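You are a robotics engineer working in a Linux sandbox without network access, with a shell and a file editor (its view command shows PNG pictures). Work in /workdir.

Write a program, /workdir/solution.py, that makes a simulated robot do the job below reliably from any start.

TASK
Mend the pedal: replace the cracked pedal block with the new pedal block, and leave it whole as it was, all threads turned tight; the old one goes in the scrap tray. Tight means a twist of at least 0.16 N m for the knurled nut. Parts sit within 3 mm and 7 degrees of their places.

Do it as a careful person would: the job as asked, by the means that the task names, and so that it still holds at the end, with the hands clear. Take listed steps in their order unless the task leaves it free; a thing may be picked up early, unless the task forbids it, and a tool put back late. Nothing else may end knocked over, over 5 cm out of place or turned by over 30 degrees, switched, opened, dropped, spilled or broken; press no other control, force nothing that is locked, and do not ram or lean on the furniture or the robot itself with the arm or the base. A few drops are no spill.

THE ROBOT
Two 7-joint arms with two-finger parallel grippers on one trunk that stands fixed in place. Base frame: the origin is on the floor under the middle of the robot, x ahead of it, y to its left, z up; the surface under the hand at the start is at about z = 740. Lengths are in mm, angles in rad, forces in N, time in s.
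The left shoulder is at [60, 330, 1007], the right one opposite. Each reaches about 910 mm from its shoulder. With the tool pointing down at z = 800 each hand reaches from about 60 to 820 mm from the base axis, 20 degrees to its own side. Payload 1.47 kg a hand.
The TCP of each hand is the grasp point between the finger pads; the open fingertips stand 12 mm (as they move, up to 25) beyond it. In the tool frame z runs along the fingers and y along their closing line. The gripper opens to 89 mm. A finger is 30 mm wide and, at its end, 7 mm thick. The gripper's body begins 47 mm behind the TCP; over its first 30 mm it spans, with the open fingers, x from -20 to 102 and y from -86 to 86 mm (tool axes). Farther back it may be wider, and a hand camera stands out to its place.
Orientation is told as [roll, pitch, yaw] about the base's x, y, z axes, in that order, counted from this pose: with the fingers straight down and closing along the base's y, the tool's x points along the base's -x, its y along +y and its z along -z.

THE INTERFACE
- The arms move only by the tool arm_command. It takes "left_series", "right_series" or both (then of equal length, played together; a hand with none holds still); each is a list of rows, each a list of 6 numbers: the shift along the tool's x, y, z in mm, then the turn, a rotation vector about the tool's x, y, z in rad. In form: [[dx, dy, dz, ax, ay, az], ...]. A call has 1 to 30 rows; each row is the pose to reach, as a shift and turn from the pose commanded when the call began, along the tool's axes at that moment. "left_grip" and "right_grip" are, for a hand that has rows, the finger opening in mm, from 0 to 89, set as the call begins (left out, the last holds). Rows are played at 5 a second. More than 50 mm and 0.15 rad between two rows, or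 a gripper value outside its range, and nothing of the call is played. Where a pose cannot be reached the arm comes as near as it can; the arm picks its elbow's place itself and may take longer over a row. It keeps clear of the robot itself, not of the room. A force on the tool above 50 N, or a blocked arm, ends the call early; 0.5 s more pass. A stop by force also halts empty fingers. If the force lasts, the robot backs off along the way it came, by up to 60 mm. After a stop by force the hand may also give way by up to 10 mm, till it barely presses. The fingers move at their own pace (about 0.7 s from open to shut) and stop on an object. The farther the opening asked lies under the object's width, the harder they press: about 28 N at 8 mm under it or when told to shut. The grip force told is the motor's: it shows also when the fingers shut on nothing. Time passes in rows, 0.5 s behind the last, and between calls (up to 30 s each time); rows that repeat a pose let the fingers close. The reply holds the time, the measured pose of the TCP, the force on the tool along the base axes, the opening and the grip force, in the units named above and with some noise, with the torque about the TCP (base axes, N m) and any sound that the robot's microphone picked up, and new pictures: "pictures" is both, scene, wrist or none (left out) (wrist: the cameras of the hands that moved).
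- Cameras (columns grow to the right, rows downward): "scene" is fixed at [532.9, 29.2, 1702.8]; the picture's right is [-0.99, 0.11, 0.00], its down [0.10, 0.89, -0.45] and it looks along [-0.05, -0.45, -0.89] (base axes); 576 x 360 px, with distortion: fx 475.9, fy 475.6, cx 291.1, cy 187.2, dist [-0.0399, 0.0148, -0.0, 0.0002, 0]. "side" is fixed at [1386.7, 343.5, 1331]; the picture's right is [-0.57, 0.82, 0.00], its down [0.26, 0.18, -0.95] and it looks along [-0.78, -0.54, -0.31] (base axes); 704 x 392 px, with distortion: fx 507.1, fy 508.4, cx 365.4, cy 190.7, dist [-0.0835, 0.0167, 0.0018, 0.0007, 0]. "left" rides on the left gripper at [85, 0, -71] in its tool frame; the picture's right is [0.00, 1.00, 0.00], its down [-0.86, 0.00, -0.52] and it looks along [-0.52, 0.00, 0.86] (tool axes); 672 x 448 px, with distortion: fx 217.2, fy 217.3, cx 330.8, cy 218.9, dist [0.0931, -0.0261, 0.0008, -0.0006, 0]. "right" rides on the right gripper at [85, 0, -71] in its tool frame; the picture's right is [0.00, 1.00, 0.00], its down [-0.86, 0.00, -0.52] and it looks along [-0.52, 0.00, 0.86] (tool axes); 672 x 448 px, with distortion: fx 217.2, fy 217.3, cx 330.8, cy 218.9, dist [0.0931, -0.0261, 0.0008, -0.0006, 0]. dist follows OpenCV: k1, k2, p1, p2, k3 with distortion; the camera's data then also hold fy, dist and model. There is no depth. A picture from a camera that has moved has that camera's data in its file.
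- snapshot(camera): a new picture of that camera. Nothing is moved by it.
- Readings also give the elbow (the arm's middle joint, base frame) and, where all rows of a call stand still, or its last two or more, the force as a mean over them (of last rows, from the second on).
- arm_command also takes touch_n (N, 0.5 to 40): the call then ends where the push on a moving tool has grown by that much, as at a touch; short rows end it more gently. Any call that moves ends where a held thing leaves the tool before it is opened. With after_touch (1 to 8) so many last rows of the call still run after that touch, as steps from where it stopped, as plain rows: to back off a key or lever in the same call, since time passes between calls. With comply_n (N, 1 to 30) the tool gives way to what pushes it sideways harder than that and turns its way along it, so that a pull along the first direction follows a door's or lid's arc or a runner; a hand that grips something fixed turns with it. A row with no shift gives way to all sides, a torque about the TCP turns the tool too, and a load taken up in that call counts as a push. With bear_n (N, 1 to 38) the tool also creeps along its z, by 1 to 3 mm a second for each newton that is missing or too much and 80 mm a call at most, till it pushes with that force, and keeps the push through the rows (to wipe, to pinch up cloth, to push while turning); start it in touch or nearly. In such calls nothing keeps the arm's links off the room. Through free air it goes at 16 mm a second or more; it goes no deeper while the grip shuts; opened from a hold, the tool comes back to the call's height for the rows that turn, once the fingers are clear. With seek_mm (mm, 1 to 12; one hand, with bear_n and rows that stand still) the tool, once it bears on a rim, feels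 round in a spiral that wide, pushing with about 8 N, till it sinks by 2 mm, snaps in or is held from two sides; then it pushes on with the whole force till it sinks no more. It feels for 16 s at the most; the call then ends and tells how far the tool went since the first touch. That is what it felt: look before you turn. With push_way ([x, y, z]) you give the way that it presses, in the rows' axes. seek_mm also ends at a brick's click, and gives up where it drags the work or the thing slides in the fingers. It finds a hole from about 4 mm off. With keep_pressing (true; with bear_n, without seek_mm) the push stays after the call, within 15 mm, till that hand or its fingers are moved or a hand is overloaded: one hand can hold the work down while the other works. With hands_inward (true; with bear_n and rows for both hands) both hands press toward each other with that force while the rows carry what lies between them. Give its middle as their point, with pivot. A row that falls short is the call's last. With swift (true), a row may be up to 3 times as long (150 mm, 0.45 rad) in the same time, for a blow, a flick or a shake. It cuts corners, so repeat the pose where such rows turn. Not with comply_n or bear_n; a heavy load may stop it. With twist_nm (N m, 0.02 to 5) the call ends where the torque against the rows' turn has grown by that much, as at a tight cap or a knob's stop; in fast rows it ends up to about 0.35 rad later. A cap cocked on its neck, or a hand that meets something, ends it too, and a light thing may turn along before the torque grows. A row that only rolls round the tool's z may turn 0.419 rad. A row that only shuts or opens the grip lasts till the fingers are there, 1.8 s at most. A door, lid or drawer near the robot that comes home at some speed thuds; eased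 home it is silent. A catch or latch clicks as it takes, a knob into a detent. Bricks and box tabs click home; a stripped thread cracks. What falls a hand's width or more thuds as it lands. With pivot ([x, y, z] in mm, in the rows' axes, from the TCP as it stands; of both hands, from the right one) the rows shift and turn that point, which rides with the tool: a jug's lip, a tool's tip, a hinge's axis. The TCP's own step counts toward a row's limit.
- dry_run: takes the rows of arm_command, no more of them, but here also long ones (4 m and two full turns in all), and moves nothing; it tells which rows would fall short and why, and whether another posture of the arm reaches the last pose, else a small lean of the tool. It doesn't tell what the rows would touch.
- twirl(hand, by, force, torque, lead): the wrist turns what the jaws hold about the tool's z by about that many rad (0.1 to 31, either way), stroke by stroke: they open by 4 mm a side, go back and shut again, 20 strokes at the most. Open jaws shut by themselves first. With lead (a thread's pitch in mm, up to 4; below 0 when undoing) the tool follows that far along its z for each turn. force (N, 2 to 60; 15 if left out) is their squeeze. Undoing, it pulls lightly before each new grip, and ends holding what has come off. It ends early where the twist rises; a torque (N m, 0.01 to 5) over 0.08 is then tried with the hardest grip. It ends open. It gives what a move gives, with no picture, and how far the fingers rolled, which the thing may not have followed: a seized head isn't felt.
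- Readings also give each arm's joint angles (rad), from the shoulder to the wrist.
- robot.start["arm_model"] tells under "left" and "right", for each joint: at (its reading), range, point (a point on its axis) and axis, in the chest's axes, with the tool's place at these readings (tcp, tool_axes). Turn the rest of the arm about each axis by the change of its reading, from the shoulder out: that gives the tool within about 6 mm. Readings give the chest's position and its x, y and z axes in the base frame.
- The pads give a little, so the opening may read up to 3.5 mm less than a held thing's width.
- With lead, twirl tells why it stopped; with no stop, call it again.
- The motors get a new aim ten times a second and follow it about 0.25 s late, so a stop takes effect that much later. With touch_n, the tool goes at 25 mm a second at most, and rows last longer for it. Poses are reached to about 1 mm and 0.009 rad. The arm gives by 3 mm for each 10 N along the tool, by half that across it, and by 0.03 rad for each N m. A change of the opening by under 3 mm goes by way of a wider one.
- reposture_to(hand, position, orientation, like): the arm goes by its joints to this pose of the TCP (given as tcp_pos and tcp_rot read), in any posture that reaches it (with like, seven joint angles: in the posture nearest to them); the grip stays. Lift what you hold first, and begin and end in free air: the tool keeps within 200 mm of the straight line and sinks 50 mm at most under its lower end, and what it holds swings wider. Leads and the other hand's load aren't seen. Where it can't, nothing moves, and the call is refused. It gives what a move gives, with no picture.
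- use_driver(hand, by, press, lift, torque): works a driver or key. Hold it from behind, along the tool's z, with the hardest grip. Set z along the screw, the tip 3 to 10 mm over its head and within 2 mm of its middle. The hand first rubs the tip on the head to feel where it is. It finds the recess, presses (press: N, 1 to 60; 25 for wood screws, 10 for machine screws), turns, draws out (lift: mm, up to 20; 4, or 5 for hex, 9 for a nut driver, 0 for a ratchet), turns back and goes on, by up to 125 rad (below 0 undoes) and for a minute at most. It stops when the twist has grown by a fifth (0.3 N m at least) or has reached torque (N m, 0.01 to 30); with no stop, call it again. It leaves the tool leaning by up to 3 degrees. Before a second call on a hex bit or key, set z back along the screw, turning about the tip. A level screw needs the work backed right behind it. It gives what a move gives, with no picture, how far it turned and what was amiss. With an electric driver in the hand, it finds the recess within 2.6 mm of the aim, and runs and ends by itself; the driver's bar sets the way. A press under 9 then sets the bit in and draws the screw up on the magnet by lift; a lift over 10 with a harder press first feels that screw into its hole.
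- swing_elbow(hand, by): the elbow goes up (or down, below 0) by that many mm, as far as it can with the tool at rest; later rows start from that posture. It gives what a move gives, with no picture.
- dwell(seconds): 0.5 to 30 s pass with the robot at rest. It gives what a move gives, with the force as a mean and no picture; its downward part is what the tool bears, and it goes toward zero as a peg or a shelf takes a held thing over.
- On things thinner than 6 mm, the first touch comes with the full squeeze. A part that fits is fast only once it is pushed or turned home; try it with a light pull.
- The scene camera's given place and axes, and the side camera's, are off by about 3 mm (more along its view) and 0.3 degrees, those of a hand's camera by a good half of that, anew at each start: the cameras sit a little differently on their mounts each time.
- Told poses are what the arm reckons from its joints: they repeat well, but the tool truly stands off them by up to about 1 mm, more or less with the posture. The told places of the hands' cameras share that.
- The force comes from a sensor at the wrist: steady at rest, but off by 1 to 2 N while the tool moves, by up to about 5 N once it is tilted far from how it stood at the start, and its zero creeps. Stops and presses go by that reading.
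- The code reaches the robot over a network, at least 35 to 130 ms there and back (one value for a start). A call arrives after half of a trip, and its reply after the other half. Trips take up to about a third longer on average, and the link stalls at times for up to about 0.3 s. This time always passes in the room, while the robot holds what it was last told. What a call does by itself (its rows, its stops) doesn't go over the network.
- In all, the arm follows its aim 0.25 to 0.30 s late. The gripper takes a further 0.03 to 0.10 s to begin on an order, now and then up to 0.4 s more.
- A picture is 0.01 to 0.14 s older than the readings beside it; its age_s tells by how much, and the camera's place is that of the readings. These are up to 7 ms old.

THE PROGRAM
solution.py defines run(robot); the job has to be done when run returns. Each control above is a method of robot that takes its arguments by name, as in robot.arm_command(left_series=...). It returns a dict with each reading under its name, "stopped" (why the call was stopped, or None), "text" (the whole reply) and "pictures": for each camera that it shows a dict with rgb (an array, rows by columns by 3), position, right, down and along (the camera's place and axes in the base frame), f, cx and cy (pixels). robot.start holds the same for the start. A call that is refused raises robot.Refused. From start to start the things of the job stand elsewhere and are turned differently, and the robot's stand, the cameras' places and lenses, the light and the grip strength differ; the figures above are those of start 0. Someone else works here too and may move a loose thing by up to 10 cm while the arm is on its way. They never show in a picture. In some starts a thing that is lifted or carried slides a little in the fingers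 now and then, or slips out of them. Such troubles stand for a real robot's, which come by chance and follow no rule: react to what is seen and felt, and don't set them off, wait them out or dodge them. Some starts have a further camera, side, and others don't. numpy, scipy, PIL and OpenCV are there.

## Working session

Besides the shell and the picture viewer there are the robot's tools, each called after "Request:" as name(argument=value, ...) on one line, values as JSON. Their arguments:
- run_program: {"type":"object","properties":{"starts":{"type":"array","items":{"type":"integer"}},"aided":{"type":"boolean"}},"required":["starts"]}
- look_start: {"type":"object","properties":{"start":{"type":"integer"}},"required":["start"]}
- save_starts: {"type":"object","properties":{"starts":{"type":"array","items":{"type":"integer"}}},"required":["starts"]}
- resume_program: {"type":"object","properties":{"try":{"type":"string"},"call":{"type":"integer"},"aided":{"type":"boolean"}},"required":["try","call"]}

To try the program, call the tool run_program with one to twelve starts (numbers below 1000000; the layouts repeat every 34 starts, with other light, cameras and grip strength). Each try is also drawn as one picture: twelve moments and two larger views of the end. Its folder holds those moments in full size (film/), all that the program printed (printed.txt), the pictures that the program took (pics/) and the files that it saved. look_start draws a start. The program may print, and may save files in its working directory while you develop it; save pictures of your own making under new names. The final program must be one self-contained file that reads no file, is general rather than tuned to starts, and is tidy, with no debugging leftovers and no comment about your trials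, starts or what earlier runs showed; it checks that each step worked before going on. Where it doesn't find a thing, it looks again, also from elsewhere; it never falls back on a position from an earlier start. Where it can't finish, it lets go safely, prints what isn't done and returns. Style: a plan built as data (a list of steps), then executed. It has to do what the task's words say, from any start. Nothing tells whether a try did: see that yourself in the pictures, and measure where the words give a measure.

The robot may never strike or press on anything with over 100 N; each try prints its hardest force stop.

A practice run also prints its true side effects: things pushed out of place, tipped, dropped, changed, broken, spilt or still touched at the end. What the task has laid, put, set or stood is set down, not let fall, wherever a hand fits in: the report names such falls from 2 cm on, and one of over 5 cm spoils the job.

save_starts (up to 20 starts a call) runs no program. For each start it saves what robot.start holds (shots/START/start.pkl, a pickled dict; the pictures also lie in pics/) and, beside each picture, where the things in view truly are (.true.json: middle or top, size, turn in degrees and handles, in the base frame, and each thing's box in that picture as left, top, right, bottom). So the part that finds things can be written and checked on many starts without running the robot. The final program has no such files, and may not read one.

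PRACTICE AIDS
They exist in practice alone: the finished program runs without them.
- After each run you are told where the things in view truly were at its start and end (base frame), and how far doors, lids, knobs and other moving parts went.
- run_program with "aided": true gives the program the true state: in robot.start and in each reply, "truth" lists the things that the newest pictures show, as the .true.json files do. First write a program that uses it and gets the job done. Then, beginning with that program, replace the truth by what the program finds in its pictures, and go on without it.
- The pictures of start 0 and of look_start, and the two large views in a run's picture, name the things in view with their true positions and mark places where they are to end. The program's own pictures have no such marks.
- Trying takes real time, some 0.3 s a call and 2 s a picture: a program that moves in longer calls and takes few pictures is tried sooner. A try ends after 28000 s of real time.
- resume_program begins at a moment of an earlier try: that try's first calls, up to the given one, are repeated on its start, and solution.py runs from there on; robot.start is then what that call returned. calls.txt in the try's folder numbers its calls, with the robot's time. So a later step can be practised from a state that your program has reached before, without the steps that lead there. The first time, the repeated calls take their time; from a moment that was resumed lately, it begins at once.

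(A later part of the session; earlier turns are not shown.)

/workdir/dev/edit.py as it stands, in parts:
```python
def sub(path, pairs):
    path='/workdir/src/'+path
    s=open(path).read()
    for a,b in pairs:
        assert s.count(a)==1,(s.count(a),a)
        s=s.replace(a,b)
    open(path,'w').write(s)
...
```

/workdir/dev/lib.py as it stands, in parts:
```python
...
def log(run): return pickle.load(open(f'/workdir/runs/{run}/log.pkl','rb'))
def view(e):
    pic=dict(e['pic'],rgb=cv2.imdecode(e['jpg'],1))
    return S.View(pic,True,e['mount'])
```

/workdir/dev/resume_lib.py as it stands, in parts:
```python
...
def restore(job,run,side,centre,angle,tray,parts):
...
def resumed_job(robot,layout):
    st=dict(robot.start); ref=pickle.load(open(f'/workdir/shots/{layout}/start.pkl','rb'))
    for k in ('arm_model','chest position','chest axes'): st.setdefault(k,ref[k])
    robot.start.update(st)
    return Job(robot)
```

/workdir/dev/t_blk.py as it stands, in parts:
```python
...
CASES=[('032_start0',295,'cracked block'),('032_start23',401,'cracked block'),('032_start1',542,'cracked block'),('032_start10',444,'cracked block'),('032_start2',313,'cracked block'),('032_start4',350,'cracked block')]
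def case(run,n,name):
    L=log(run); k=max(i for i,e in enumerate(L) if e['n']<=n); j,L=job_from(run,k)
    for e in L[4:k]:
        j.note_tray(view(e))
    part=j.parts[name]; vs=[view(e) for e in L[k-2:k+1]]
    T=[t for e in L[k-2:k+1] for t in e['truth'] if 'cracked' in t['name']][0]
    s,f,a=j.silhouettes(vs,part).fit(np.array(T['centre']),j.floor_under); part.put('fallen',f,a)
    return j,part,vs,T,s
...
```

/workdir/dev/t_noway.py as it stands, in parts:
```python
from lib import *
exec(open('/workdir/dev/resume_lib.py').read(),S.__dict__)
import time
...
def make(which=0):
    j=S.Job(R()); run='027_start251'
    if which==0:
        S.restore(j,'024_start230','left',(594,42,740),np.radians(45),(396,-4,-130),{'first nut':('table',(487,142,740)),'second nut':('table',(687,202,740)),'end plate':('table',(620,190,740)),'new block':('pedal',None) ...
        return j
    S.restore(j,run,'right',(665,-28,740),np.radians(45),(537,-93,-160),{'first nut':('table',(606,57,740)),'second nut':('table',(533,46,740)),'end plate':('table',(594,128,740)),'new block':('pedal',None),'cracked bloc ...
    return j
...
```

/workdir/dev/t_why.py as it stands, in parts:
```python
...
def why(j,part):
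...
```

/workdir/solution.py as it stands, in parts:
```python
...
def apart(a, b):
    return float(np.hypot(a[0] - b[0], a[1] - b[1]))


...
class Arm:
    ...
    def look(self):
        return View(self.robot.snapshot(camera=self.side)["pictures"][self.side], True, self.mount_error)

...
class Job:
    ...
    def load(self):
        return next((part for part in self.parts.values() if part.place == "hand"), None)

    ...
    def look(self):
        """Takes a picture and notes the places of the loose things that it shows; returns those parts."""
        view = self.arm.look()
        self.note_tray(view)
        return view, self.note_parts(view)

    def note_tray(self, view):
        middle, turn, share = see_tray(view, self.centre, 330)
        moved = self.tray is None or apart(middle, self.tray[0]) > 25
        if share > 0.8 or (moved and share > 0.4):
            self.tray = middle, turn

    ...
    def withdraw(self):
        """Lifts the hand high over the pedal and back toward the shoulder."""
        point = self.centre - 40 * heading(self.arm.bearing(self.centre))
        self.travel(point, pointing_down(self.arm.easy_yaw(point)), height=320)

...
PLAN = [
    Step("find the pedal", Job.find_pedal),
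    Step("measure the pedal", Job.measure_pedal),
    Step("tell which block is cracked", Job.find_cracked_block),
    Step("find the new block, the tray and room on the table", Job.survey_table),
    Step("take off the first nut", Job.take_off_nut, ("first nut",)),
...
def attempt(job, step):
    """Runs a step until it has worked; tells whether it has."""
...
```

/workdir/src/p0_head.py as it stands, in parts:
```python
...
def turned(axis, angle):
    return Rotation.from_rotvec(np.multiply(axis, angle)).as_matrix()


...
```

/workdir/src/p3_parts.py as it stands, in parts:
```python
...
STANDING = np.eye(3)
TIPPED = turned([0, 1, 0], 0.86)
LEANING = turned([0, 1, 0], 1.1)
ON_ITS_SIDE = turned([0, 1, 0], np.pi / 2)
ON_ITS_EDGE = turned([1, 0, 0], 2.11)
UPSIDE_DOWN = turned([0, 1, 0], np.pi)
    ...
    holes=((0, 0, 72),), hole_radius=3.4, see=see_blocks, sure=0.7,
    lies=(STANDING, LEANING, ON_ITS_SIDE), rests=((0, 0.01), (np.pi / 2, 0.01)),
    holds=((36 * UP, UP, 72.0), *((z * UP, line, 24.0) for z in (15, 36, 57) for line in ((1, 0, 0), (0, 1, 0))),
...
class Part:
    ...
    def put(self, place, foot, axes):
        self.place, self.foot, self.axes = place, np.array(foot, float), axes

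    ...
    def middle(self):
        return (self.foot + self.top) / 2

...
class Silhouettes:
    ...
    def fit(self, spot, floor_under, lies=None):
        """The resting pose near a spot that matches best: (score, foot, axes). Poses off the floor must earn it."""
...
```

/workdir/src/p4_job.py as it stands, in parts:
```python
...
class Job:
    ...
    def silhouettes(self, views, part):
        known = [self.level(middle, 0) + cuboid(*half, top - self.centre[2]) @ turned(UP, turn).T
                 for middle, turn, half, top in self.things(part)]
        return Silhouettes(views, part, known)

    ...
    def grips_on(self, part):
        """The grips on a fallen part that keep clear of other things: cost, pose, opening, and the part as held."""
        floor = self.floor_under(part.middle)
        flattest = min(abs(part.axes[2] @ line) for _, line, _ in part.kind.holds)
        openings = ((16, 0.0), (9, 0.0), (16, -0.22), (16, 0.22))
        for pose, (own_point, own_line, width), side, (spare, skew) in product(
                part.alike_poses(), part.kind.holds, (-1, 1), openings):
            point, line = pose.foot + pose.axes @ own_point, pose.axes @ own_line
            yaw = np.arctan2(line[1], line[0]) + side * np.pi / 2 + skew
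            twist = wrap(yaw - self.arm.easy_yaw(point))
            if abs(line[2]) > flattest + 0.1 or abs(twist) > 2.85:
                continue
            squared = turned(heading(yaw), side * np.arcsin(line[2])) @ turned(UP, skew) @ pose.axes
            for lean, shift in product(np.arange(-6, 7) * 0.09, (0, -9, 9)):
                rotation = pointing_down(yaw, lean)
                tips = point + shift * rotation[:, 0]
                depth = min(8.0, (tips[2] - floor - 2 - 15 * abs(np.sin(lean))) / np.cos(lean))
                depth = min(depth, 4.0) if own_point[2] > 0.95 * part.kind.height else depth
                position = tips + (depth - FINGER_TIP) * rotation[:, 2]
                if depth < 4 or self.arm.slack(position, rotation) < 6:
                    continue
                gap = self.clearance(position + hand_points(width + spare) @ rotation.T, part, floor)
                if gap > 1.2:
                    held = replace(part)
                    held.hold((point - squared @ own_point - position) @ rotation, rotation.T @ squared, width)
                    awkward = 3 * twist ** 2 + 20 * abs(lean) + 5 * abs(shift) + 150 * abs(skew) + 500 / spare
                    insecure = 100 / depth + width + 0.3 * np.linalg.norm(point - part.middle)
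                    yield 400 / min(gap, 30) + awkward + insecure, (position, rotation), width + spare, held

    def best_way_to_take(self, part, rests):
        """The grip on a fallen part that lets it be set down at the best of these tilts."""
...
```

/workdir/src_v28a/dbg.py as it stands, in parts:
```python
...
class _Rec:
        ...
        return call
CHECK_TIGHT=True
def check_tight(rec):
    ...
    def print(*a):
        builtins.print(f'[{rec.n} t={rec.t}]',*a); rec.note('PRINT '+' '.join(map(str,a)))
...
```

```bash
cd /workdir && cat > dev/resume2.py <<'E'
def run(robot):
    right=apart(robot.start['right_tcp_pos'],(665,-28))<200
    job=resumed_job(robot,13 if right else 19)
    if right:
        restore(job,'027_start251','right',(665,-28,740),np.radians(45),(537,-93,-160),{'first nut':('table',(606,57,740)),'second nut':('table',(533,46,740)),'end plate':('table',(594,128,740)),'new block':('lost',(640,-50,740)),'cracked block':('tray',(539,-103,744))})
        steps=PLAN[9:11]
    else:
        restore(job,'027_start257','left',(629,7,740),np.radians(45),(447,-37,-110),{'first nut':('table',(725,187,740)),'second nut':('table',(714,126,740)),'end plate':('lost',(629,7,740)),'new block':('table',(615,155,740)),'cracked block':('pedal',None)})
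        steps=PLAN[6:7]
    job.tray=None
    for v in job.views[::-1]: job.note_tray(v)
    for s in steps: print(s.what,attempt(job,s))
    print({n:(p.place,p.foot.round()) for n,p in job.parts.items()}); job.withdraw(); job.arm.look()
E
cat src/p?_*.py dev/resume_lib.py dev/resume2.py src/dbg.py | sed 's/^CHECK_TIGHT=True/CHECK_TIGHT=False/' > solution.py; python -m py_compile solution.py; python dev/lint.py; python - <<'E'
import json
for r,n,s in (('027_start251',153,'right'),('027_start251',158,'right'),('027_start251',161,'right'),('027_start251',170,'right')):
    print(json.load(open(f'/workdir/runs/{r}/pics/{n:03d}_{s}.json'))['position'])
E
ls runs/029_start257 runs/030_start257; head -3 runs/030_start257/trace.txt | cut -c1-300; head -3 runs/030_start257/calls.txt
```

```text
unused in pedal_candidates score
unused in _bring keep
unused in who s
unused def __getattr__
1294 121 return max(((score * all(apart(foot, nut.foot) > 15 for nut in nuts), foot, axes) for score, foot, axes in fits),
1863 164 d=json.load(open(f'/workdir/runs/{run}/pics/{n:03d}_{side}.json')); d['rgb']=np.array(Image.open(f'/workdir/runs/{run}/pics/{n:03d}_{side}.png').convert('RGB'))
1867 133 job.arm=job.arms[side=='right']; job.views=[old_view(run,n,side) for n in ns]; job.centre=np.array(centre,float); job.angle=angle
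1886 271 restore(job,'027_start251','right',(665,-28,740),np.radians(45),(537,-93,-160),{'first nut':('table',(606,57,740)),'second nut':('table',(533,46,740)),'end plate':('table',(594,128,740)),'new block':('lost',(640,-50,740)),'cracked block':('tray',(539,-103,744))})
1889 259 restore(job,'027_start257','left',(629,7,740),np.radians(45),(447,-37,-110),{'first nut':('table',(725,187,740)),'second nut':('table',(714,126,740)),'end plate':('lost',(629,7,740)),'new block':('table',(615,155,740)),'cracked block':('pedal',None)})
1901 147 s.r=robot; s.start=robot.start; s.Refused=robot.Refused; s.f=open('trace.txt','w'); s.pics=[]; s.job=None; s.n=0; s.t=0; s.last=robot.start
1916 157 a=s.job.arm; T=[t for t in r.get('truth') or [] if 'centre' in t and any(k in t['name'] for k in ('block','knurled nut','end plate','tray'))]
1918 197 s.pics.append(dict(n=s.n,tag=who,pic={k:v for k,v in pic.items() if k!='rgb'},jpg=cv2.imencode('.png',pic['rgb'])[1],p=a.position,R=a.rotation,w=a.width,truth=T,mount=a.mount_error,
1919 124 centre=s.job.centre,angle=s.job.angle,parts={k:(p.place,p.foot,p.axes) for k,p in s.job.parts.items()}))
1926 127 t=min(T,key=lambda t:apart(t['centre'],a.position)); x=f" under {t['name']} {t['centre']} tilt={t['tilt']}"
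1931 223 s.note(f"{s.n} t={r['t']} {who} {o} rows={len(rows) if rows else 0} p={r[h+'_tcp_pos']} r={r[h+'_tcp_rot']} F={r[h+'_force']} w={r[h+'_gripper_width']} gf={r[h+'_finger_force']} q7={r[h+'_joint angles'][6]}"
1932 212 +(f" STOP {r['stopped']}" if r['stopped'] else '')+(' SHORT '+r['text'][:200] if 'reach' in r['text'] else '')+''.join(f' {k}={r[k]}' for k in ('fingers rolled','sound','sounds') if k in r)
1954 187 print('FOUND',part.name,part.place,'tilt %.0f'%np.degrees(np.arccos(part.axes[2,2].clip(-1,1))),t and (t['name'][:7],t['tilt'],np.round(part.middle-t['centre']).astype(int).tolist()))
runs/029_start257:
calls.txt
film
film.png
log.pkl
pics
printed.txt
solution.py
trace.txt

runs/030_start257:
calls.txt
film
film.png
log.pkl
pics
printed.txt
solution.py
trace.txt
1 t=229.6 look_round.travel.sweep.roll {'left_grip': 60.0} rows=4 p=[628.6, 5.8, 925.3] r=[0.007, -0.002, 0.723] F=[-0.1, -0.1, 0.2] w=60.1 gf=0.0 q7=-1.773
2 t=230.4 look_round.travel.sweep {'left_grip': 60.0} rows=1 p=[628.9, 6.9, 930.7] r=[-0.005, 0.0, 0.726] F=[-0.1, 0.1, 0.0] w=60.1 gf=0.2 q7=-1.775
3 PIC0 look_round under cracked pedal block [606.0, -16.0, 826.0] tilt=0
1 2.4 s arm_command
2 4.6 s arm_command
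3 7.3 s arm_commandTraceback (most recent call last):
  File "<stdin>", line 3, in <module>
FileNotFoundError: [Errno 2] No such file or directory: '/workdir/runs/027_start251/pics/153_right.json'
```

```bash
cd /workdir && python - <<'E'
import json,glob
for f in sorted(glob.glob('/workdir/runs/027_start251/pics/*_right.json')):
    n=int(f.split('/')[-1][:3])
    if 140<n<215: print(n,[round(x) for x in json.load(open(f))['position']],end=' | ')
E
grep -n "snapshot" runs/027_start251/calls.txt | tr '\n' ' ' | cut -c1-900; echo; grep -n "t=229.6\|229.6" runs/030_start257/calls.txt
```

```text
142 [622, -129, 934] | 149 [622, -128, 994] | 152 [731, 88, 1017] | 154 [731, 88, 954] | 159 [731, 88, 899] | 167 [624, -32, 1029] | 170 [671, 99, 1028] | 174 [532, 100, 1028] | 177 [610, -103, 994] | 180 [668, 23, 994] | 186 [530, 37, 910] | 191 [609, -71, 1028] | 194 [659, 59, 1028] | 198 [521, 65, 1028] | 201 [611, -103, 995] | 204 [668, 24, 994] | 210 [531, 36, 910] | 4:4 8.2 s snapshot 7:7 11.7 s snapshot 10:10 14.0 s snapshot 13:13 17.0 s snapshot 48:48 105.7 s snapshot 81:81 191.6 s snapshot 96:96 217.5 s snapshot 111:111 244.8 s snapshot 113:113 248.1 s snapshot 119:119 257.4 s snapshot 122:122 260.9 s snapshot 124:124 263.4 s snapshot 128:128 268.8 s snapshot 136:136 280.2 s snapshot 139:139 282.9 s snapshot 142:142 285.4 s snapshot 145:145 294.4 s snapshot 148:148 297.0 s snapshot 153:153 302.8 s snapshot 158:158 312.4 s snapshot 161:161 315.6 s snapshot 164:164 318.1 s snapshot 167:167 326.8 s snapshot 170:170 329.2 s snapshot 175:175 335.2 s snapshot 180:180 344.0 s snapshot 183:183 346.5 s snapshot 186:186 348.9 s snapshot 189:189 358.4 s snapshot 192:192 360.9 s snapshot 197:197 366.9 s snapshot 202:202 376.2 s snapshot 205:205 378.7 s snapshot 208:208 381.4 s snapshot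 211:211 391.1 s snapshot 214:214 393.7 s snapshot 219:219 399.7 s snapsho

115:115 229.6 s arm_command
```

Request:
resume_program(try="027_start251", call=135, aided=true)

```text
start 251: the program ran to its end; ended at 879 s after 332 calls; force stops 0; side effects: none; picture: runs/033_start251/film.png
truly, at the start (base frame, mm): pedal block middle [688.0, -5.0, 826.0], turned -135.0 degrees; pedal block middle [677.0, 98.0, 776.0], turned -11.0 degrees; pedal barrel middle [665.0, -28.0, 825.0], turned -135.0 degrees; pedal end plate middle [665.0, -28.0, 870.0], turned -135.0 degrees; knurled nut middle [688.0, -5.0, 874.0], turned -135.0 degrees; knurled nut middle [641.0, -52.0, 874.0], turned -135.0 degrees; cracked pedal block middle [641.0, -52.0, 826.0], turned -135.0 degrees; scrap tray top [539.0, -91.0, 744.0], turned -160.0 degrees; scrap tray middle [539.0, -91.0, 755.0], turned -160.0 degrees
truly, at the end (base frame, mm): pedal block middle [688.0, -5.0, 826.0], turned -135.0 degrees; pedal block middle [591.0, -14.0, 760.0], turned -168.0 degrees; pedal barrel middle [665.0, -28.0, 826.0], turned -135.0 degrees; pedal end plate middle [665.0, -28.0, 869.0], turned 46.0 degrees; knurled nut middle [645.0, 117.0, 749.0], turned 19.0 degrees; knurled nut middle [533.0, 46.0, 749.0], turned -8.0 degrees; cracked pedal block middle [539.0, -103.0, 780.0], turned 162.0 degrees; scrap tray top [539.0, -91.0, 744.0], turned -160.0 degrees; leaflet middle [775.0, -159.0, 873.0], turned -138.0 degrees; scrap tray middle [539.0, -91.0, 755.0], turned -160.0 degrees
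[19 t=308.0] FOUND new block fallen tilt 63 ('pedal b', 103, [1, 0, 6])
[26 t=329.5] put on the new block: the new block lay where the fingers couldn't get round it
[47 t=361.9] FOUND new block fallen tilt 63 ('pedal b', 102, [2, 1, 7])
[54 t=383.5] put on the new block: the new block lay where the fingers couldn't get round it
[75 t=413.9] FOUND new block fallen tilt 63 ('pedal b', 102, [1, 1, 7])
[82 t=435.4] put on the new block: the new block lay where the fingers couldn't get round it
[103 t=465.8] FOUND new block fallen tilt 63 ('pedal b', 102, [1, 0, 7])
[110 t=487.7] put on the new block: the new block lay where the fingers couldn't get round it
[131 t=520.0] FOUND new block fallen tilt 63 ('pedal b', 102, [2, 0, 7])
[138 t=541.8] put on the new block: the new block lay where the fingers couldn't get round it
[159 t=574.6] FOUND new block fallen tilt 63 ('pedal b', 101, [1, 1, 7])
[168 t=599.0] put on the new block: the new block lay where the fingers couldn't get round it
[190 t=629.5] FOUND new block fallen tilt 63 ('pedal b', 101, [1, 0, 7])
[199 t=656.3] put on the new block: the new block lay where the fingers couldn't get round it
[224 t=690.9] FOUND new block fallen tilt 63 ('pedal b', 101, [1, 2, 7])
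[233 t=715.7] put on the new block: the new block lay where the fingers couldn't get round it
[258 t=751.6] FOUND new block fallen tilt 63 ('pedal b', 101, [1, 1, 7])
[267 t=776.0] put on the new block: the new block lay where the fingers couldn't get round it
[292 t=811.1] FOUND new block fallen tilt 63 ('pedal b', 101, [1, 2, 7])
[301 t=835.8] put on the new block: the new block lay where the fingers couldn't get round it
[301 t=835.8] put on the new block False
[329 t=875.5] put on the end plate True
[329 t=875.5] {'first nut': ('table', array([646., 117., 740.])), 'second nut': ('table', array([534.,  46., 740.])), 'end plate': ('pedal', array([666., -29., 862.])), 'cracked block': ('tray', array([ 539., -103.,  744.])), 'new block': ('lost', array([562.,  39., 740.]))}
```

Request:
resume_program(try="027_start257", call=90, aided=true)

```text
start 257: the program ran to its end; ended at 353 s after 99 calls; force stops 0; side effects: none; picture: runs/034_start257/film.png
truly, at the start (base frame, mm): pedal block middle [653.0, 30.0, 826.0], turned -135.0 degrees; pedal block middle [615.0, 155.0, 776.0], turned -48.0 degrees; pedal barrel middle [629.0, 7.0, 825.0], turned -135.0 degrees; pedal end plate middle [629.0, 7.0, 870.0], turned -135.0 degrees; knurled nut middle [653.0, 30.0, 874.0], turned -135.0 degrees; knurled nut middle [606.0, -16.0, 874.0], turned -135.0 degrees; cracked pedal block middle [606.0, -16.0, 826.0], turned -135.0 degrees; scrap tray top [447.0, -37.0, 744.0], turned -110.0 degrees; scrap tray middle [447.0, -37.0, 755.0], turned -110.0 degrees
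truly, at the end (base frame, mm): pedal block middle [653.0, 30.0, 826.0], turned -135.0 degrees; pedal block middle [615.0, 155.0, 776.0], turned -48.0 degrees; pedal barrel middle [629.0, 7.0, 825.0], turned -135.0 degrees; pedal end plate middle [538.0, 91.0, 748.0], turned 1.0 degrees; knurled nut middle [714.0, 126.0, 749.0], turned -68.0 degrees; knurled nut middle [725.0, 187.0, 749.0], turned 18.0 degrees; cracked pedal block middle [606.0, -16.0, 826.0], turned -135.0 degrees; scrap tray top [446.0, -37.0, 744.0], turned -110.0 degrees; leaflet middle [777.0, -86.0, 873.0], turned -138.0 degrees; scrap tray middle [446.0, -37.0, 755.0], turned -110.0 degrees; saddle washer middle [803.0, 284.0, 758.0], turned -135.0 degrees
[9 t=213.2] FOUND end plate fallen tilt 0 ('pedal e', 11, [-6, -6, 0])
[17 t=224.9] take off the end plate: the end plate has left the fingers
[48 t=268.4] FOUND end plate fallen tilt 180 ('pedal e', 180, [0, 0, 0])
[94 t=345.9] FOUND end plate table tilt 0 ('pedal e', 0, [1, 0, 0])
[94 t=345.9] take off the end plate True
[94 t=345.9] {'first nut': ('table', array([725., 187., 740.])), 'second nut': ('table', array([714., 126., 740.])), 'end plate': ('table', array([539.,  91., 740.])), 'cracked block': ('pedal', array([606., -17., 790.])), 'new block': ('table', array([615., 155., 740.]))}
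```

```bash
cd /workdir && grep -n "drag_clear" runs/033_start251/trace.txt | cut -c1-420 | sed -n '1,8p;36,46p'; grep "PIC" runs/033_start251/trace.txt | grep "under pedal block" | cut -c1-200 | awk 'NR%3==0' | head -12
```

```text
21:20 t=316.3 put_on.fetch.put_by.take_fallen.drag_clear.travel.rise {} rows=5 p=[592.7, -20.6, 926.6] r=[-0.002, -0.002, -0.719] F=[-0.1, -0.2, -0.2] w=60.5 gf=0.0 q7=-1.735
22:21 t=317.6 put_on.fetch.put_by.take_fallen.drag_clear.travel.sweep {'right_grip': 0.0} rows=1 p=[594.1, -20.1, 926.1] r=[-0.002, 0.0, -0.794] F=[-0.2, -0.2, 0.0] w=0.0 gf=19.4 q7=-1.665
23:22 t=320.2 put_on.fetch.put_by.take_fallen.drag_clear.lower {} rows=10 p=[593.2, -18.9, 825.7] r=[-0.003, 0.0, -0.794] F=[-0.3, -0.3, -0.1] w=0.0 gf=19.0 q7=-1.625
24:23 t=323.9 put_on.fetch.put_by.take_fallen.drag_clear.feel_down {'touch_n': 3.0} rows=18 p=[594.3, -19.9, 800.5] r=[-0.003, -0.002, -0.794] F=[-0.2, -0.2, -0.3] w=0.0 gf=19.4 q7=-1.614 STOP stopped in row 16 (right hand): the force on the tool changed by as much as was asked; the commanded pose now lies on the row's line, as far along as the tool got
25:24 t=324.7 put_on.fetch.put_by.take_fallen.drag_clear {} rows=1 p=[594.4, -19.7, 800.4] r=[-0.002, -0.002, -0.794] F=[-0.3, -0.4, 1.5] w=0.0 gf=19.8 q7=-1.614
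26:25 t=328.3 put_on.fetch.put_by.take_fallen.drag_clear {'touch_n': 8} rows=15 p=[578.9, 38.1, 798.8] r=[-0.003, -0.002, -0.794] F=[-0.1, -0.4, -0.1] w=0.0 gf=19.5 q7=-1.527
27:26 t=329.5 put_on.fetch.put_by.take_fallen.drag_clear {} rows=3 p=[577.9, 37.7, 819.2] r=[-0.002, 0.0, -0.794] F=[-0.1, -0.2, -0.4] w=0.0 gf=20.0 q7=-1.534
51:48 t=370.4 put_on.fetch.put_by.take_fallen.drag_clear.travel.rise {} rows=5 p=[593.1, -18.6, 926.5] r=[0.001, 0.003, -0.714] F=[-0.3, -0.2, -0.4] w=60.5 gf=0.1 q7=-1.747
171:160 t=583.0 put_on.fetch.put_by.take_fallen.drag_clear.travel.rise {} rows=5 p=[592.5, -15.3, 925.6] r=[-0.002, 0.0, -0.712] F=[-0.3, -0.1, -0.5] w=60.2 gf=0.1 q7=-1.78
172:161 t=584.4 put_on.fetch.put_by.take_fallen.drag_clear.travel.sweep.roll {'right_grip': 0.0} rows=4 p=[592.0, -14.9, 926.5] r=[-0.005, 0.0, -2.344] F=[0.1, -0.3, -0.3] w=0.0 gf=20.1 q7=-0.236
173:162 t=585.2 put_on.fetch.put_by.take_fallen.drag_clear.travel.sweep {'right_grip': 0.0} rows=1 p=[592.9, -15.4, 926.4] r=[-0.004, -0.002, -2.349] F=[-0.2, -0.4, -0.4] w=0.0 gf=19.3 q7=-0.232
174:163 t=586.2 put_on.fetch.put_by.take_fallen.drag_clear.travel {} rows=2 p=[593.2, -16.2, 926.2] r=[0.239, 0.002, -2.348] F=[0.2, -0.8, -0.3] w=0.0 gf=20.0 q7=-0.063
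175:164 t=588.6 put_on.fetch.put_by.take_fallen.drag_clear.lower {} rows=9 p=[593.9, -15.5, 827.4] r=[0.239, 0.0, -2.348] F=[-0.1, -0.7, -0.5] w=0.0 gf=19.2 q7=-0.016
176:165 t=592.8 put_on.fetch.put_by.take_fallen.drag_clear.feel_down {'touch_n': 3.0} rows=18 p=[593.2, -15.4, 796.1] r=[0.239, 0.0, -2.346] F=[0.2, -0.7, -0.6] w=0.0 gf=19.5 q7=0.003 STOP stopped in row 18 (right hand): the force on the tool changed by as much as was asked; the commanded pose now lies on the row's line, as far along as the tool got
177:166 t=593.6 put_on.fetch.put_by.take_fallen.drag_clear {} rows=1 p=[593.2, -15.4, 796.1] r=[0.239, 0.0, -2.348] F=[-0.4, -1.0, 1.3] w=0.0 gf=20.3 q7=0.003
178:167 t=597.8 put_on.fetch.put_by.take_fallen.drag_clear {'touch_n': 8} rows=18 p=[558.4, 45.2, 794.9] r=[0.239, 0.0, -2.346] F=[0.2, -1.1, -0.8] w=0.0 gf=20.0 q7=0.112
179:168 t=599.0 put_on.fetch.put_by.take_fallen.drag_clear {} rows=3 p=[558.2, 44.7, 814.5] r=[0.237, 0.0, -2.348] F=[0.2, -0.8, -1.0] w=0.0 gf=19.5 q7=0.101
204:191 t=638.5 put_on.fetch.put_by.take_fallen.drag_clear.travel.rise {} rows=5 p=[591.8, -14.6, 925.4] r=[-0.003, 0.0, -0.709] F=[-0.1, -0.1, -0.5] w=60.2 gf=0.0 q7=-1.78
205:192 t=640.1 put_on.fetch.put_by.take_fallen.drag_clear.travel.sweep.roll {'right_grip': 0.0} rows=4 p=[591.6, -14.8, 926.3] r=[0.0, 0.0, -2.351] F=[0.0, -0.2, -0.3] w=0.0 gf=19.7 q7=-0.239
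8 PIC2 put_on.fetch.put_by._find_fallen.find_fallen.find_below.look_round under pedal block [593.0, -20.0, 761.0] tilt=103
19 PIC5 put_on.fetch.put_by._find_fallen.find_fallen.find_below.confirm_fallen.look_round under pedal block [593.0, -20.0, 761.0] tilt=103
47 PIC11 put_on.fetch.put_by._find_fallen.find_fallen.find_below.confirm_fallen.look_round under pedal block [592.0, -20.0, 760.0] tilt=102
75 PIC17 put_on.fetch.put_by._find_fallen.find_fallen.find_below.confirm_fallen.look_round under pedal block [592.0, -19.0, 760.0] tilt=102
103 PIC23 put_on.fetch.put_by._find_fallen.find_fallen.find_below.confirm_fallen.look_round under pedal block [592.0, -17.0, 760.0] tilt=102
131 PIC29 put_on.fetch.put_by._find_fallen.find_fallen.find_below.confirm_fallen.look_round under pedal block [591.0, -16.0, 760.0] tilt=102
159 PIC35 put_on.fetch.put_by._find_fallen.find_fallen.find_below.confirm_fallen.look_round under pedal block [591.0, -15.0, 760.0] tilt=101
190 PIC41 put_on.fetch.put_by._find_fallen.find_fallen.find_below.confirm_fallen.look_round under pedal block [591.0, -15.0, 760.0] tilt=101
224 PIC47 put_on.fetch.put_by._find_fallen.find_fallen.find_below.confirm_fallen.look_round under pedal block [591.0, -15.0, 760.0] tilt=101
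258 PIC53 put_on.fetch.put_by._find_fallen.find_fallen.find_below.confirm_fallen.look_round under pedal block [591.0, -15.0, 760.0] tilt=101
292 PIC59 put_on.fetch.put_by._find_fallen.find_fallen.find_below.confirm_fallen.look_round under pedal block [591.0, -15.0, 760.0] tilt=101
```

```bash
cd /workdir && cat > /tmp/e6.py <<'E'
import sys; sys.path.insert(0,'/workdir/dev')
from edit import *
sub('p3_parts.py',[("LEANING = turned([0, 1, 0], 1.1)\n","LEANING = turned([0, 1, 0], 1.1)\nPROPPED = turned([0, 1, 0], 1.35)\n"),("lies=(STANDING, LEANING, ON_ITS_SIDE)","lies=(STANDING, LEANING, PROPPED, ON_ITS_SIDE)")])
sub('p4_job.py',[("abs(line[2]) > flattest + 0.1 or","abs(line[2]) > max(flattest + 0.1, 0.25) or")])
E
python /tmp/e6.py; cd dev; cat > t_why3.py <<'E'
from t_why import *
import t_noway
L=log('033_start251')
j=t_noway.make(1); part=j.parts['new block']; j.tray=None
for e in L[:6]: j.note_tray(view(e))
for k in (3,9,57):
    vs=[view(e) for e in L[k:k+3]]; part.place='lost'
    s,f,a=j.silhouettes(vs,part).fit(np.array([593,-20,760.]),j.floor_under); part.put('fallen',f,a); print(s,part.middle.round(),np.degrees(np.arccos(a[2,2])))
    why(j,part); c,w=j.best_way_to_take(part,part.kind.rests); print(c,w and (w[0][0].round(),w[0][1][:,2].round(2),w[1]))
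for c in CASES[2:3]:
    j,part,vs,T,s=case(*c); print(s,part.middle.round(),np.degrees(np.arccos(part.axes[2,2])),T); why(j,part)
E
python t_why3.py
```

```text
1.3658647537231445 [593. -21. 760.] 77.34930234266115
0 4890
    {'pedal': np.float64(0.9), 'w1': np.float64(0.6)} 750.0
    {'pedal': np.float64(0.9), 'w1': np.float64(0.6)} 750.0
    {'base': np.float64(3.0), 'pedal': np.float64(2.9), 'w1': np.float64(0.6)} 750.0
    {'base': np.float64(3.0), 'pedal': np.float64(2.9), 'w1': np.float64(0.6)} 750.0
    {'pedal': np.float64(1.0), 'w1': np.float64(0.5)} 750.0
    {'w1': np.float64(0.5)} 750.0
[-26.  86.  12.] [-67.  28.  27.] tray [-133.   45.    0.] -25.0 leaf [-0. -1.  0.] shoulder [-642.  213.  267.]
drag (array([18., 68.,  0.]), array([ 0.4 ,  0.23, -0.89]))
inf None
1.3695298433303833 [593. -20. 760.] 77.34930234266115
0 4890
    {'base': np.float64(2.7), 'pedal': np.float64(2.6), 'w1': np.float64(0.6)} 750.0
    {'base': np.float64(2.7), 'pedal': np.float64(2.6), 'w1': np.float64(0.6)} 750.0
    {'pedal': np.float64(0.6), 'w1': np.float64(0.7)} 750.0
    {'pedal': np.float64(0.6), 'w1': np.float64(0.7)} 750.0
    {'pedal': np.float64(1.0), 'w1': np.float64(0.6)} 750.0
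    {'pedal': np.float64(2.9), 'w1': np.float64(0.6)} 750.0
[-25.  86.  12.] [-66.  29.  27.] tray [-133.   45.    0.] -25.0 leaf [-0. -1.  0.] shoulder [-642.  213.  267.]
drag (array([30., 52.,  0.]), array([ 0.25, -0.25, -0.94]))
inf None
1.3986898636817933 [592. -15. 760.] 77.34930234266115
0 4874
    {'trayfloor': np.float64(3.0), 'pedal': np.float64(1.7), 'w1': np.float64(-0.1), 'w3': np.float64(0.8)} 747.0
    {'trayfloor': np.float64(3.0), 'pedal': np.float64(1.7), 'w1': np.float64(-0.1), 'w3': np.float64(0.8)} 747.0
    {'w1': np.float64(-0.1), 'w3': np.float64(0.1)} 746.0
    {'w1': np.float64(-0.1), 'w3': np.float64(0.1)} 746.0
    {'trayfloor': np.float64(3.0), 'w1': np.float64(0.4), 'w3': np.float64(-0.2)} 747.0
    {'trayfloor': np.float64(3.0), 'w1': np.float64(0.4), 'w3': np.float64(-0.2)} 747.0
[-23.  91.  12.] [-63.  33.  27.] tray [-133.   45.    0.] -25.0 leaf [-0. -1.  0.] shoulder [-642.  213.  267.]
drag (array([30., 52.,  0.]), array([ 0.17, -0.17, -0.97]))
inf None
0.7856628870964051 [562.  82. 768.] 63.02535746439056 {'name': 'cracked pedal block', 'centre': [565.0, 86.0, 762.0], 'size': [24.0, 24.0, 72.0], 'yaw': -34.0, 'tilt': 93, 'foot_top_z': [745.0, 779.0]}
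0 3056
    {'pedal': np.float64(0.9), 'w0': np.float64(0.9), 'w3': np.float64(-0.2)} 761.0
    {'pedal': np.float64(0.9), 'w0': np.float64(0.9), 'w3': np.float64(-0.2)} 761.0
    {'pedal': np.float64(0.9), 'w0': np.float64(0.9), 'w3': np.float64(-0.2)} 761.0
    {'pedal': np.float64(0.9), 'w0': np.float64(0.9), 'w3': np.float64(-0.2)} 761.0
    {'pedal': np.float64(0.6), 'w0': np.float64(0.9), 'w3': np.float64(-0.5)} 764.0
    {'pedal': np.float64(0.6), 'w0': np.float64(0.9), 'w3': np.float64(-0.5)} 764.0
[-77.  42.  11.] [-15.  57.  43.] tray [  5. 130.   0.] 102.0 leaf [-0. -1.  0.] shoulder [-226.  580.  266.]
drag (array([-97., -26.,   0.]), array([ 0.26, -0.23, -0.94]))
```

```bash
cd /workdir && cat > /tmp/e7.py <<'E'
import sys; sys.path.insert(0,'/workdir/dev')
from edit import *
sub('p4_job.py',[("if gap > 1.2:","if gap > -0.8:"),("yield 400 / min(gap, 30) + awkward","yield 500 / min(gap + 1, 31) + awkward")])
E
python /tmp/e7.py; cd dev; (OMP_NUM_THREADS=1 python t_why3.py | grep -v "^ " > /tmp/a.txt;  OMP_NUM_THREADS=1 python t_noway.py 150 'new block' >> /tmp/a.txt) & OMP_NUM_THREADS=1 python t_noway.py 200 'first nut' 'end plate' > /tmp/b.txt; wait; cat /tmp/a.txt /tmp/b.txt
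```

```text
1.3658647537231445 [593. -21. 760.] 77.34930234266115
46 4890
[-26.  86.  12.] [-67.  28.  27.] tray [-133.   45.    0.] -25.0 leaf [-0. -1.  0.] shoulder [-642.  213.  267.]
drag (array([18., 68.,  0.]), array([ 0.4 ,  0.23, -0.89]))
1108.4811670132065 (array([597., -20., 778.]), array([ 0.26,  0.05, -0.96]), 88.0)
1.3695298433303833 [593. -20. 760.] 77.34930234266115
46 4890
[-25.  86.  12.] [-66.  29.  27.] tray [-133.   45.    0.] -25.0 leaf [-0. -1.  0.] shoulder [-642.  213.  267.]
drag (array([30., 52.,  0.]), array([ 0.25, -0.25, -0.94]))
1121.3575803367469 (array([597., -19., 778.]), array([ 0.26,  0.04, -0.96]), 88.0)
1.3986898636817933 [592. -15. 760.] 77.34930234266115
48 4874
[-23.  91.  12.] [-63.  33.  27.] tray [-133.   45.    0.] -25.0 leaf [-0. -1.  0.] shoulder [-642.  213.  267.]
drag (array([30., 52.,  0.]), array([ 0.17, -0.17, -0.97]))
1278.684290696655 (array([588.,   5., 772.]), array([ 0.,  0., -1.]), 40.0)
0.7856628870964051 [562.  82. 768.] 63.02535746439056 {'name': 'cracked pedal block', 'centre': [565.0, 86.0, 762.0], 'size': [24.0, 24.0, 72.0], 'yaw': -34.0, 'tilt': 93, 'foot_top_z': [745.0, 779.0]}
8 3056
[-77.  42.  11.] [-15.  57.  43.] tray [  5. 130.   0.] 102.0 leaf [-0. -1.  0.] shoulder [-226.  580.  266.]
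drag (array([-97., -26.,   0.]), array([ 0.26, -0.23, -0.94]))
new block 2 of 150 43 s; leaflet side [ 0.1 -1.   0. ] tray [-173.  107.    0.]
   [(18, -44, 32, 77), (14, -40, 32, 77)]
first nut 75 of 200 115 s; leaflet side [ 0.1 -1.   0. ] tray [-173.  107.    0.]
   [(55, -38, 23, 90), (7, -63, 11, 90), (56, 9, 23, 90), (41, -20, 21, 180), (41, -9, 24, 49), (60, -7, 23, 90), (34, -59, 11, 90), (-41, -67, 9, 180), (106, -62, 12, 49), (38, -56, 11, 90), (-31, -75, 9, 180), (-22, -62, 9, 0), (40, -41, 23, 90), (2, -40, 21, 180), (-39, -13, 21, 0), (46, -73, 11, 90), (1, -63, 12, 49), (-47, -29, 21, 180), (-26, -68, 12, 49), (-16, 58, 11, 90), (-28, -73, 11, 90), (-4, 39, 23, 90), (46, 21, 23, 90), (-32, 27, 23, 90), (-45, -30, 21, 180), (-14, -44, 24, 49), (-21, -68, 9, 0), (38, -41, 24, 49), (-38, 9, 21, 180), (-40, -56, 11, 90), (-50, 16, 23, 90), (-46, -31, 24, 49), (33, 17, 24, 49), (38, 6, 23, 90), (-84, -22, 12, 49), (-64, -55, 11, 90), (62, -2, 24, 49), (-35, -15, 24, 49), (-5, -39, 23, 90), (-42, 13, 21, 180), (-38, -28, 23, 90), (35, -8, 23, 90), (-22, 39, 23, 90), (-34, -37, 24, 49), (15, -39, 21, 180), (-90, 65, 12, 49), (33, 0, 21, 180), (59, 19, 21, 180), (51, -65, 11, 90), (-47, 18, 24, 49), (-69, -79, 11, 90), (-45, -39, 23, 90), (32, -42, 24, 49), (-63, -72, 12, 49), (-53, 18, 24, 49), (15, 59, 11, 90), (81, -66, 12, 49), (41, 24, 21, 180), (-51, -67, 12, 49), (-94, 45, 12, 49), (-58, -75, 9, 180), (-25, -74, 12, 49), (-33, -4, 23, 90), (-41, 18, 24, 49), (47, -40, 23, 90), (32, 41, 23, 90), (38, -12, 21, 0), (40, -9, 24, 49), (-36, -41, 24, 49), (33, -16, 21, 180), (-3, -64, 9, 0), (-57, -77, 12, 49), (62, -7, 24, 49), (-48, -7, 24, 49), (-39, -21, 23, 90)]
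end plate 39 of 200 52 s; leaflet side [ 0.1 -1.   0. ] tray [-173.  107.    0.]
   [(41, -20, 20, 180), (41, -9, 23, 121), (60, -7, 23, 121), (36, 33, 20, 0), (-16, -38, 23, 121), (-38, 9, 20, 180), (-41, 36, 20, 0), (38, 6, 20, 180), (-84, -22, 8, 0), (-47, 18, 23, 121), (-53, 18, 20, 0), (-25, -32, 20, 0), (-97, 61, 8, 0), (-36, -41, 23, 121), (62, -7, 20, 0), (-37, -19, 20, 0), (45, -10, 23, 121), (-38, -59, 8, 0), (-77, -36, 8, 0), (46, -31, 23, 121), (-6, 43, 20, 0), (-38, -27, 20, 0), (48, -23, 23, 121), (42, -11, 23, 121), (-59, -25, 20, 0), (-56, 5, 20, 180), (-1, 42, 20, 0), (-31, 44, 20, 0), (-31, -22, 23, 121), (-36, 12, 23, 121), (-37, 20, 20, 0), (-41, 63, 8, 0), (-40, 27, 20, 0), (-39, -14, 20, 0), (-31, -62, 8, 0), (51, -10, 20, 0), (61, 0, 23, 121), (-46, -36, 20, 0), (-24, -41, 23, 121)]
```

```bash
cd /workdir && grep -h "DROP" runs/03[12]_*/printed.txt | awk '{print $3,$4}' | sort | uniq -c; for r in runs/032_*; do echo == $r; grep -E "DROP|DRAG|GONE|no way|nowhere" $r/printed.txt | cut -c1-130; done
```

```text
      8 cracked block
      8 end plate
     18 first nut
      9 second nut
== runs/032_start0
47 DROP first nut off gentle [([22, 5, 135], 9)]
125 DROP second nut off  [([-8, -63, 9], 180)]
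163 the hand has no way to the second nut
195 the hand has no way to the second nut
227 the hand has no way to the second nut
229 GONE take off the second nut
241 DROP end plate off  [([0, 0, 130], 0)]
266 DROP cracked block off  [([-78, 52, 12], 90)]
296 the hand has no way to the cracked block
322 the hand has no way to the cracked block
351 the hand has no way to the cracked block
353 GONE put the cracked block in the scrap tray
== runs/032_start1
48 DROP first nut off gentle [([88, -77, 10], 90)]
203 DROP second nut off  [([-24, 4, 134], 10)]
270 DROP end plate off gentle [([-17, 133, 11], 180)]
411 DROP cracked block off gentle [([-41, 51, 21], 93)]
543 the hand has no way to the cracked block
566 the hand has no way to the cracked block
589 the hand has no way to the cracked block
590 GONE put the cracked block in the scrap tray
== runs/032_start10
49 DROP first nut off  [([40, -61, 8], 0)]
95 DRAG 70.0 -0.89 [([40, -61, 8], 0)] [([91, -64, 8], 0)]
194 DROP second nut off  [([-33, 77, 8], 180)]
339 DROP end plate off  [([-2, -4, 135], 8)]
402 GONE take off the end plate
415 DROP cracked block off  [([6, -91, 37], 146)]
445 the hand has no way to the cracked block
471 the hand has no way to the cracked block
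497 the hand has no way to the cracked block
499 GONE put the cracked block in the scrap tray
== runs/032_start2
46 DROP first nut off  [([181, 109, 10], 90)]
177 DROP second nut off  [([-34, 0, 138], 0)]
213 DROP end plate off  [([-3, 4, 134], 8)]
269 GONE take off the end plate
281 DROP cracked block off  [([-168, -1, 10], 90)]
321 DRAG 50.0 -1.0 [([-168, -1, 10], 90)] [([-168, -1, 10], 90)]
357 DRAG 50.0 -1.0 [([-168, -1, 10], 90)] [([-168, -1, 10], 90)]
== runs/032_start23
48 DROP first nut off  [([129, 81, 10], 180)]
213 DROP second nut off gentle [([-22, 0, 136], 10)]
276 DROP end plate off gentle [([-119, -87, 10], 121)]
369 DROP cracked block off gentle [([29, 79, 17], 90)]
402 the hand has no way to the cracked block
431 the hand has no way to the cracked block
460 the hand has no way to the cracked block
462 GONE put the cracked block in the scrap tray
== runs/032_start3
48 DROP first nut off gentle [([21, -2, 136], 36)]
134 DROP second nut off gentle [([-19, -2, 134], 0)]
231 DROP end plate off gentle [([40, -57, 8], 0)]
279 DROP cracked block off  [([-115, -39, 12], 90)]
== runs/032_start4
48 DROP first nut off  [([-73, -68, 10], 90)]
98 DRAG 30.0 -0.89 [([-73, -68, 10], 90)] [([-82, -63, 10], 54)]
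143 DRAG 20.0 -0.89 [([-82, -63, 10], 54)] [([-82, -63, 10], 54)]
179 DRAG 20.0 -0.89 [([-82, -63, 10], 54)] [([-87, -63, 10], 54)]
181 GONE take off the first nut
211 DROP second nut off gentle [([-87, -63, 10], 54), ([-22, 0, 134], 10)]
275 DROP end plate off gentle [([-46, 165, 7], 0)]
324 DROP cracked block off gentle [([-91, 152, 16], 90)]
== runs/032_start9
48 DROP first nut off  [([189, 73, 10], 180)]
221 GONE take off the first nut
251 DROP second nut off gentle [([143, 30, 10], 180), ([-22, 1, 136], 9)]
315 DROP end plate off gentle [([25, 166, 10], 121)]
414 DROP cracked block off gentle [([557, -265, -727], 90)]
632 the cracked block is nowhere to be seen
834 the cracked block is nowhere to be seen
1102 the cracked block is nowhere to be seen
1304 the cracked block is nowhere to be seen
1306 GONE put the cracked block in the scrap tray
```

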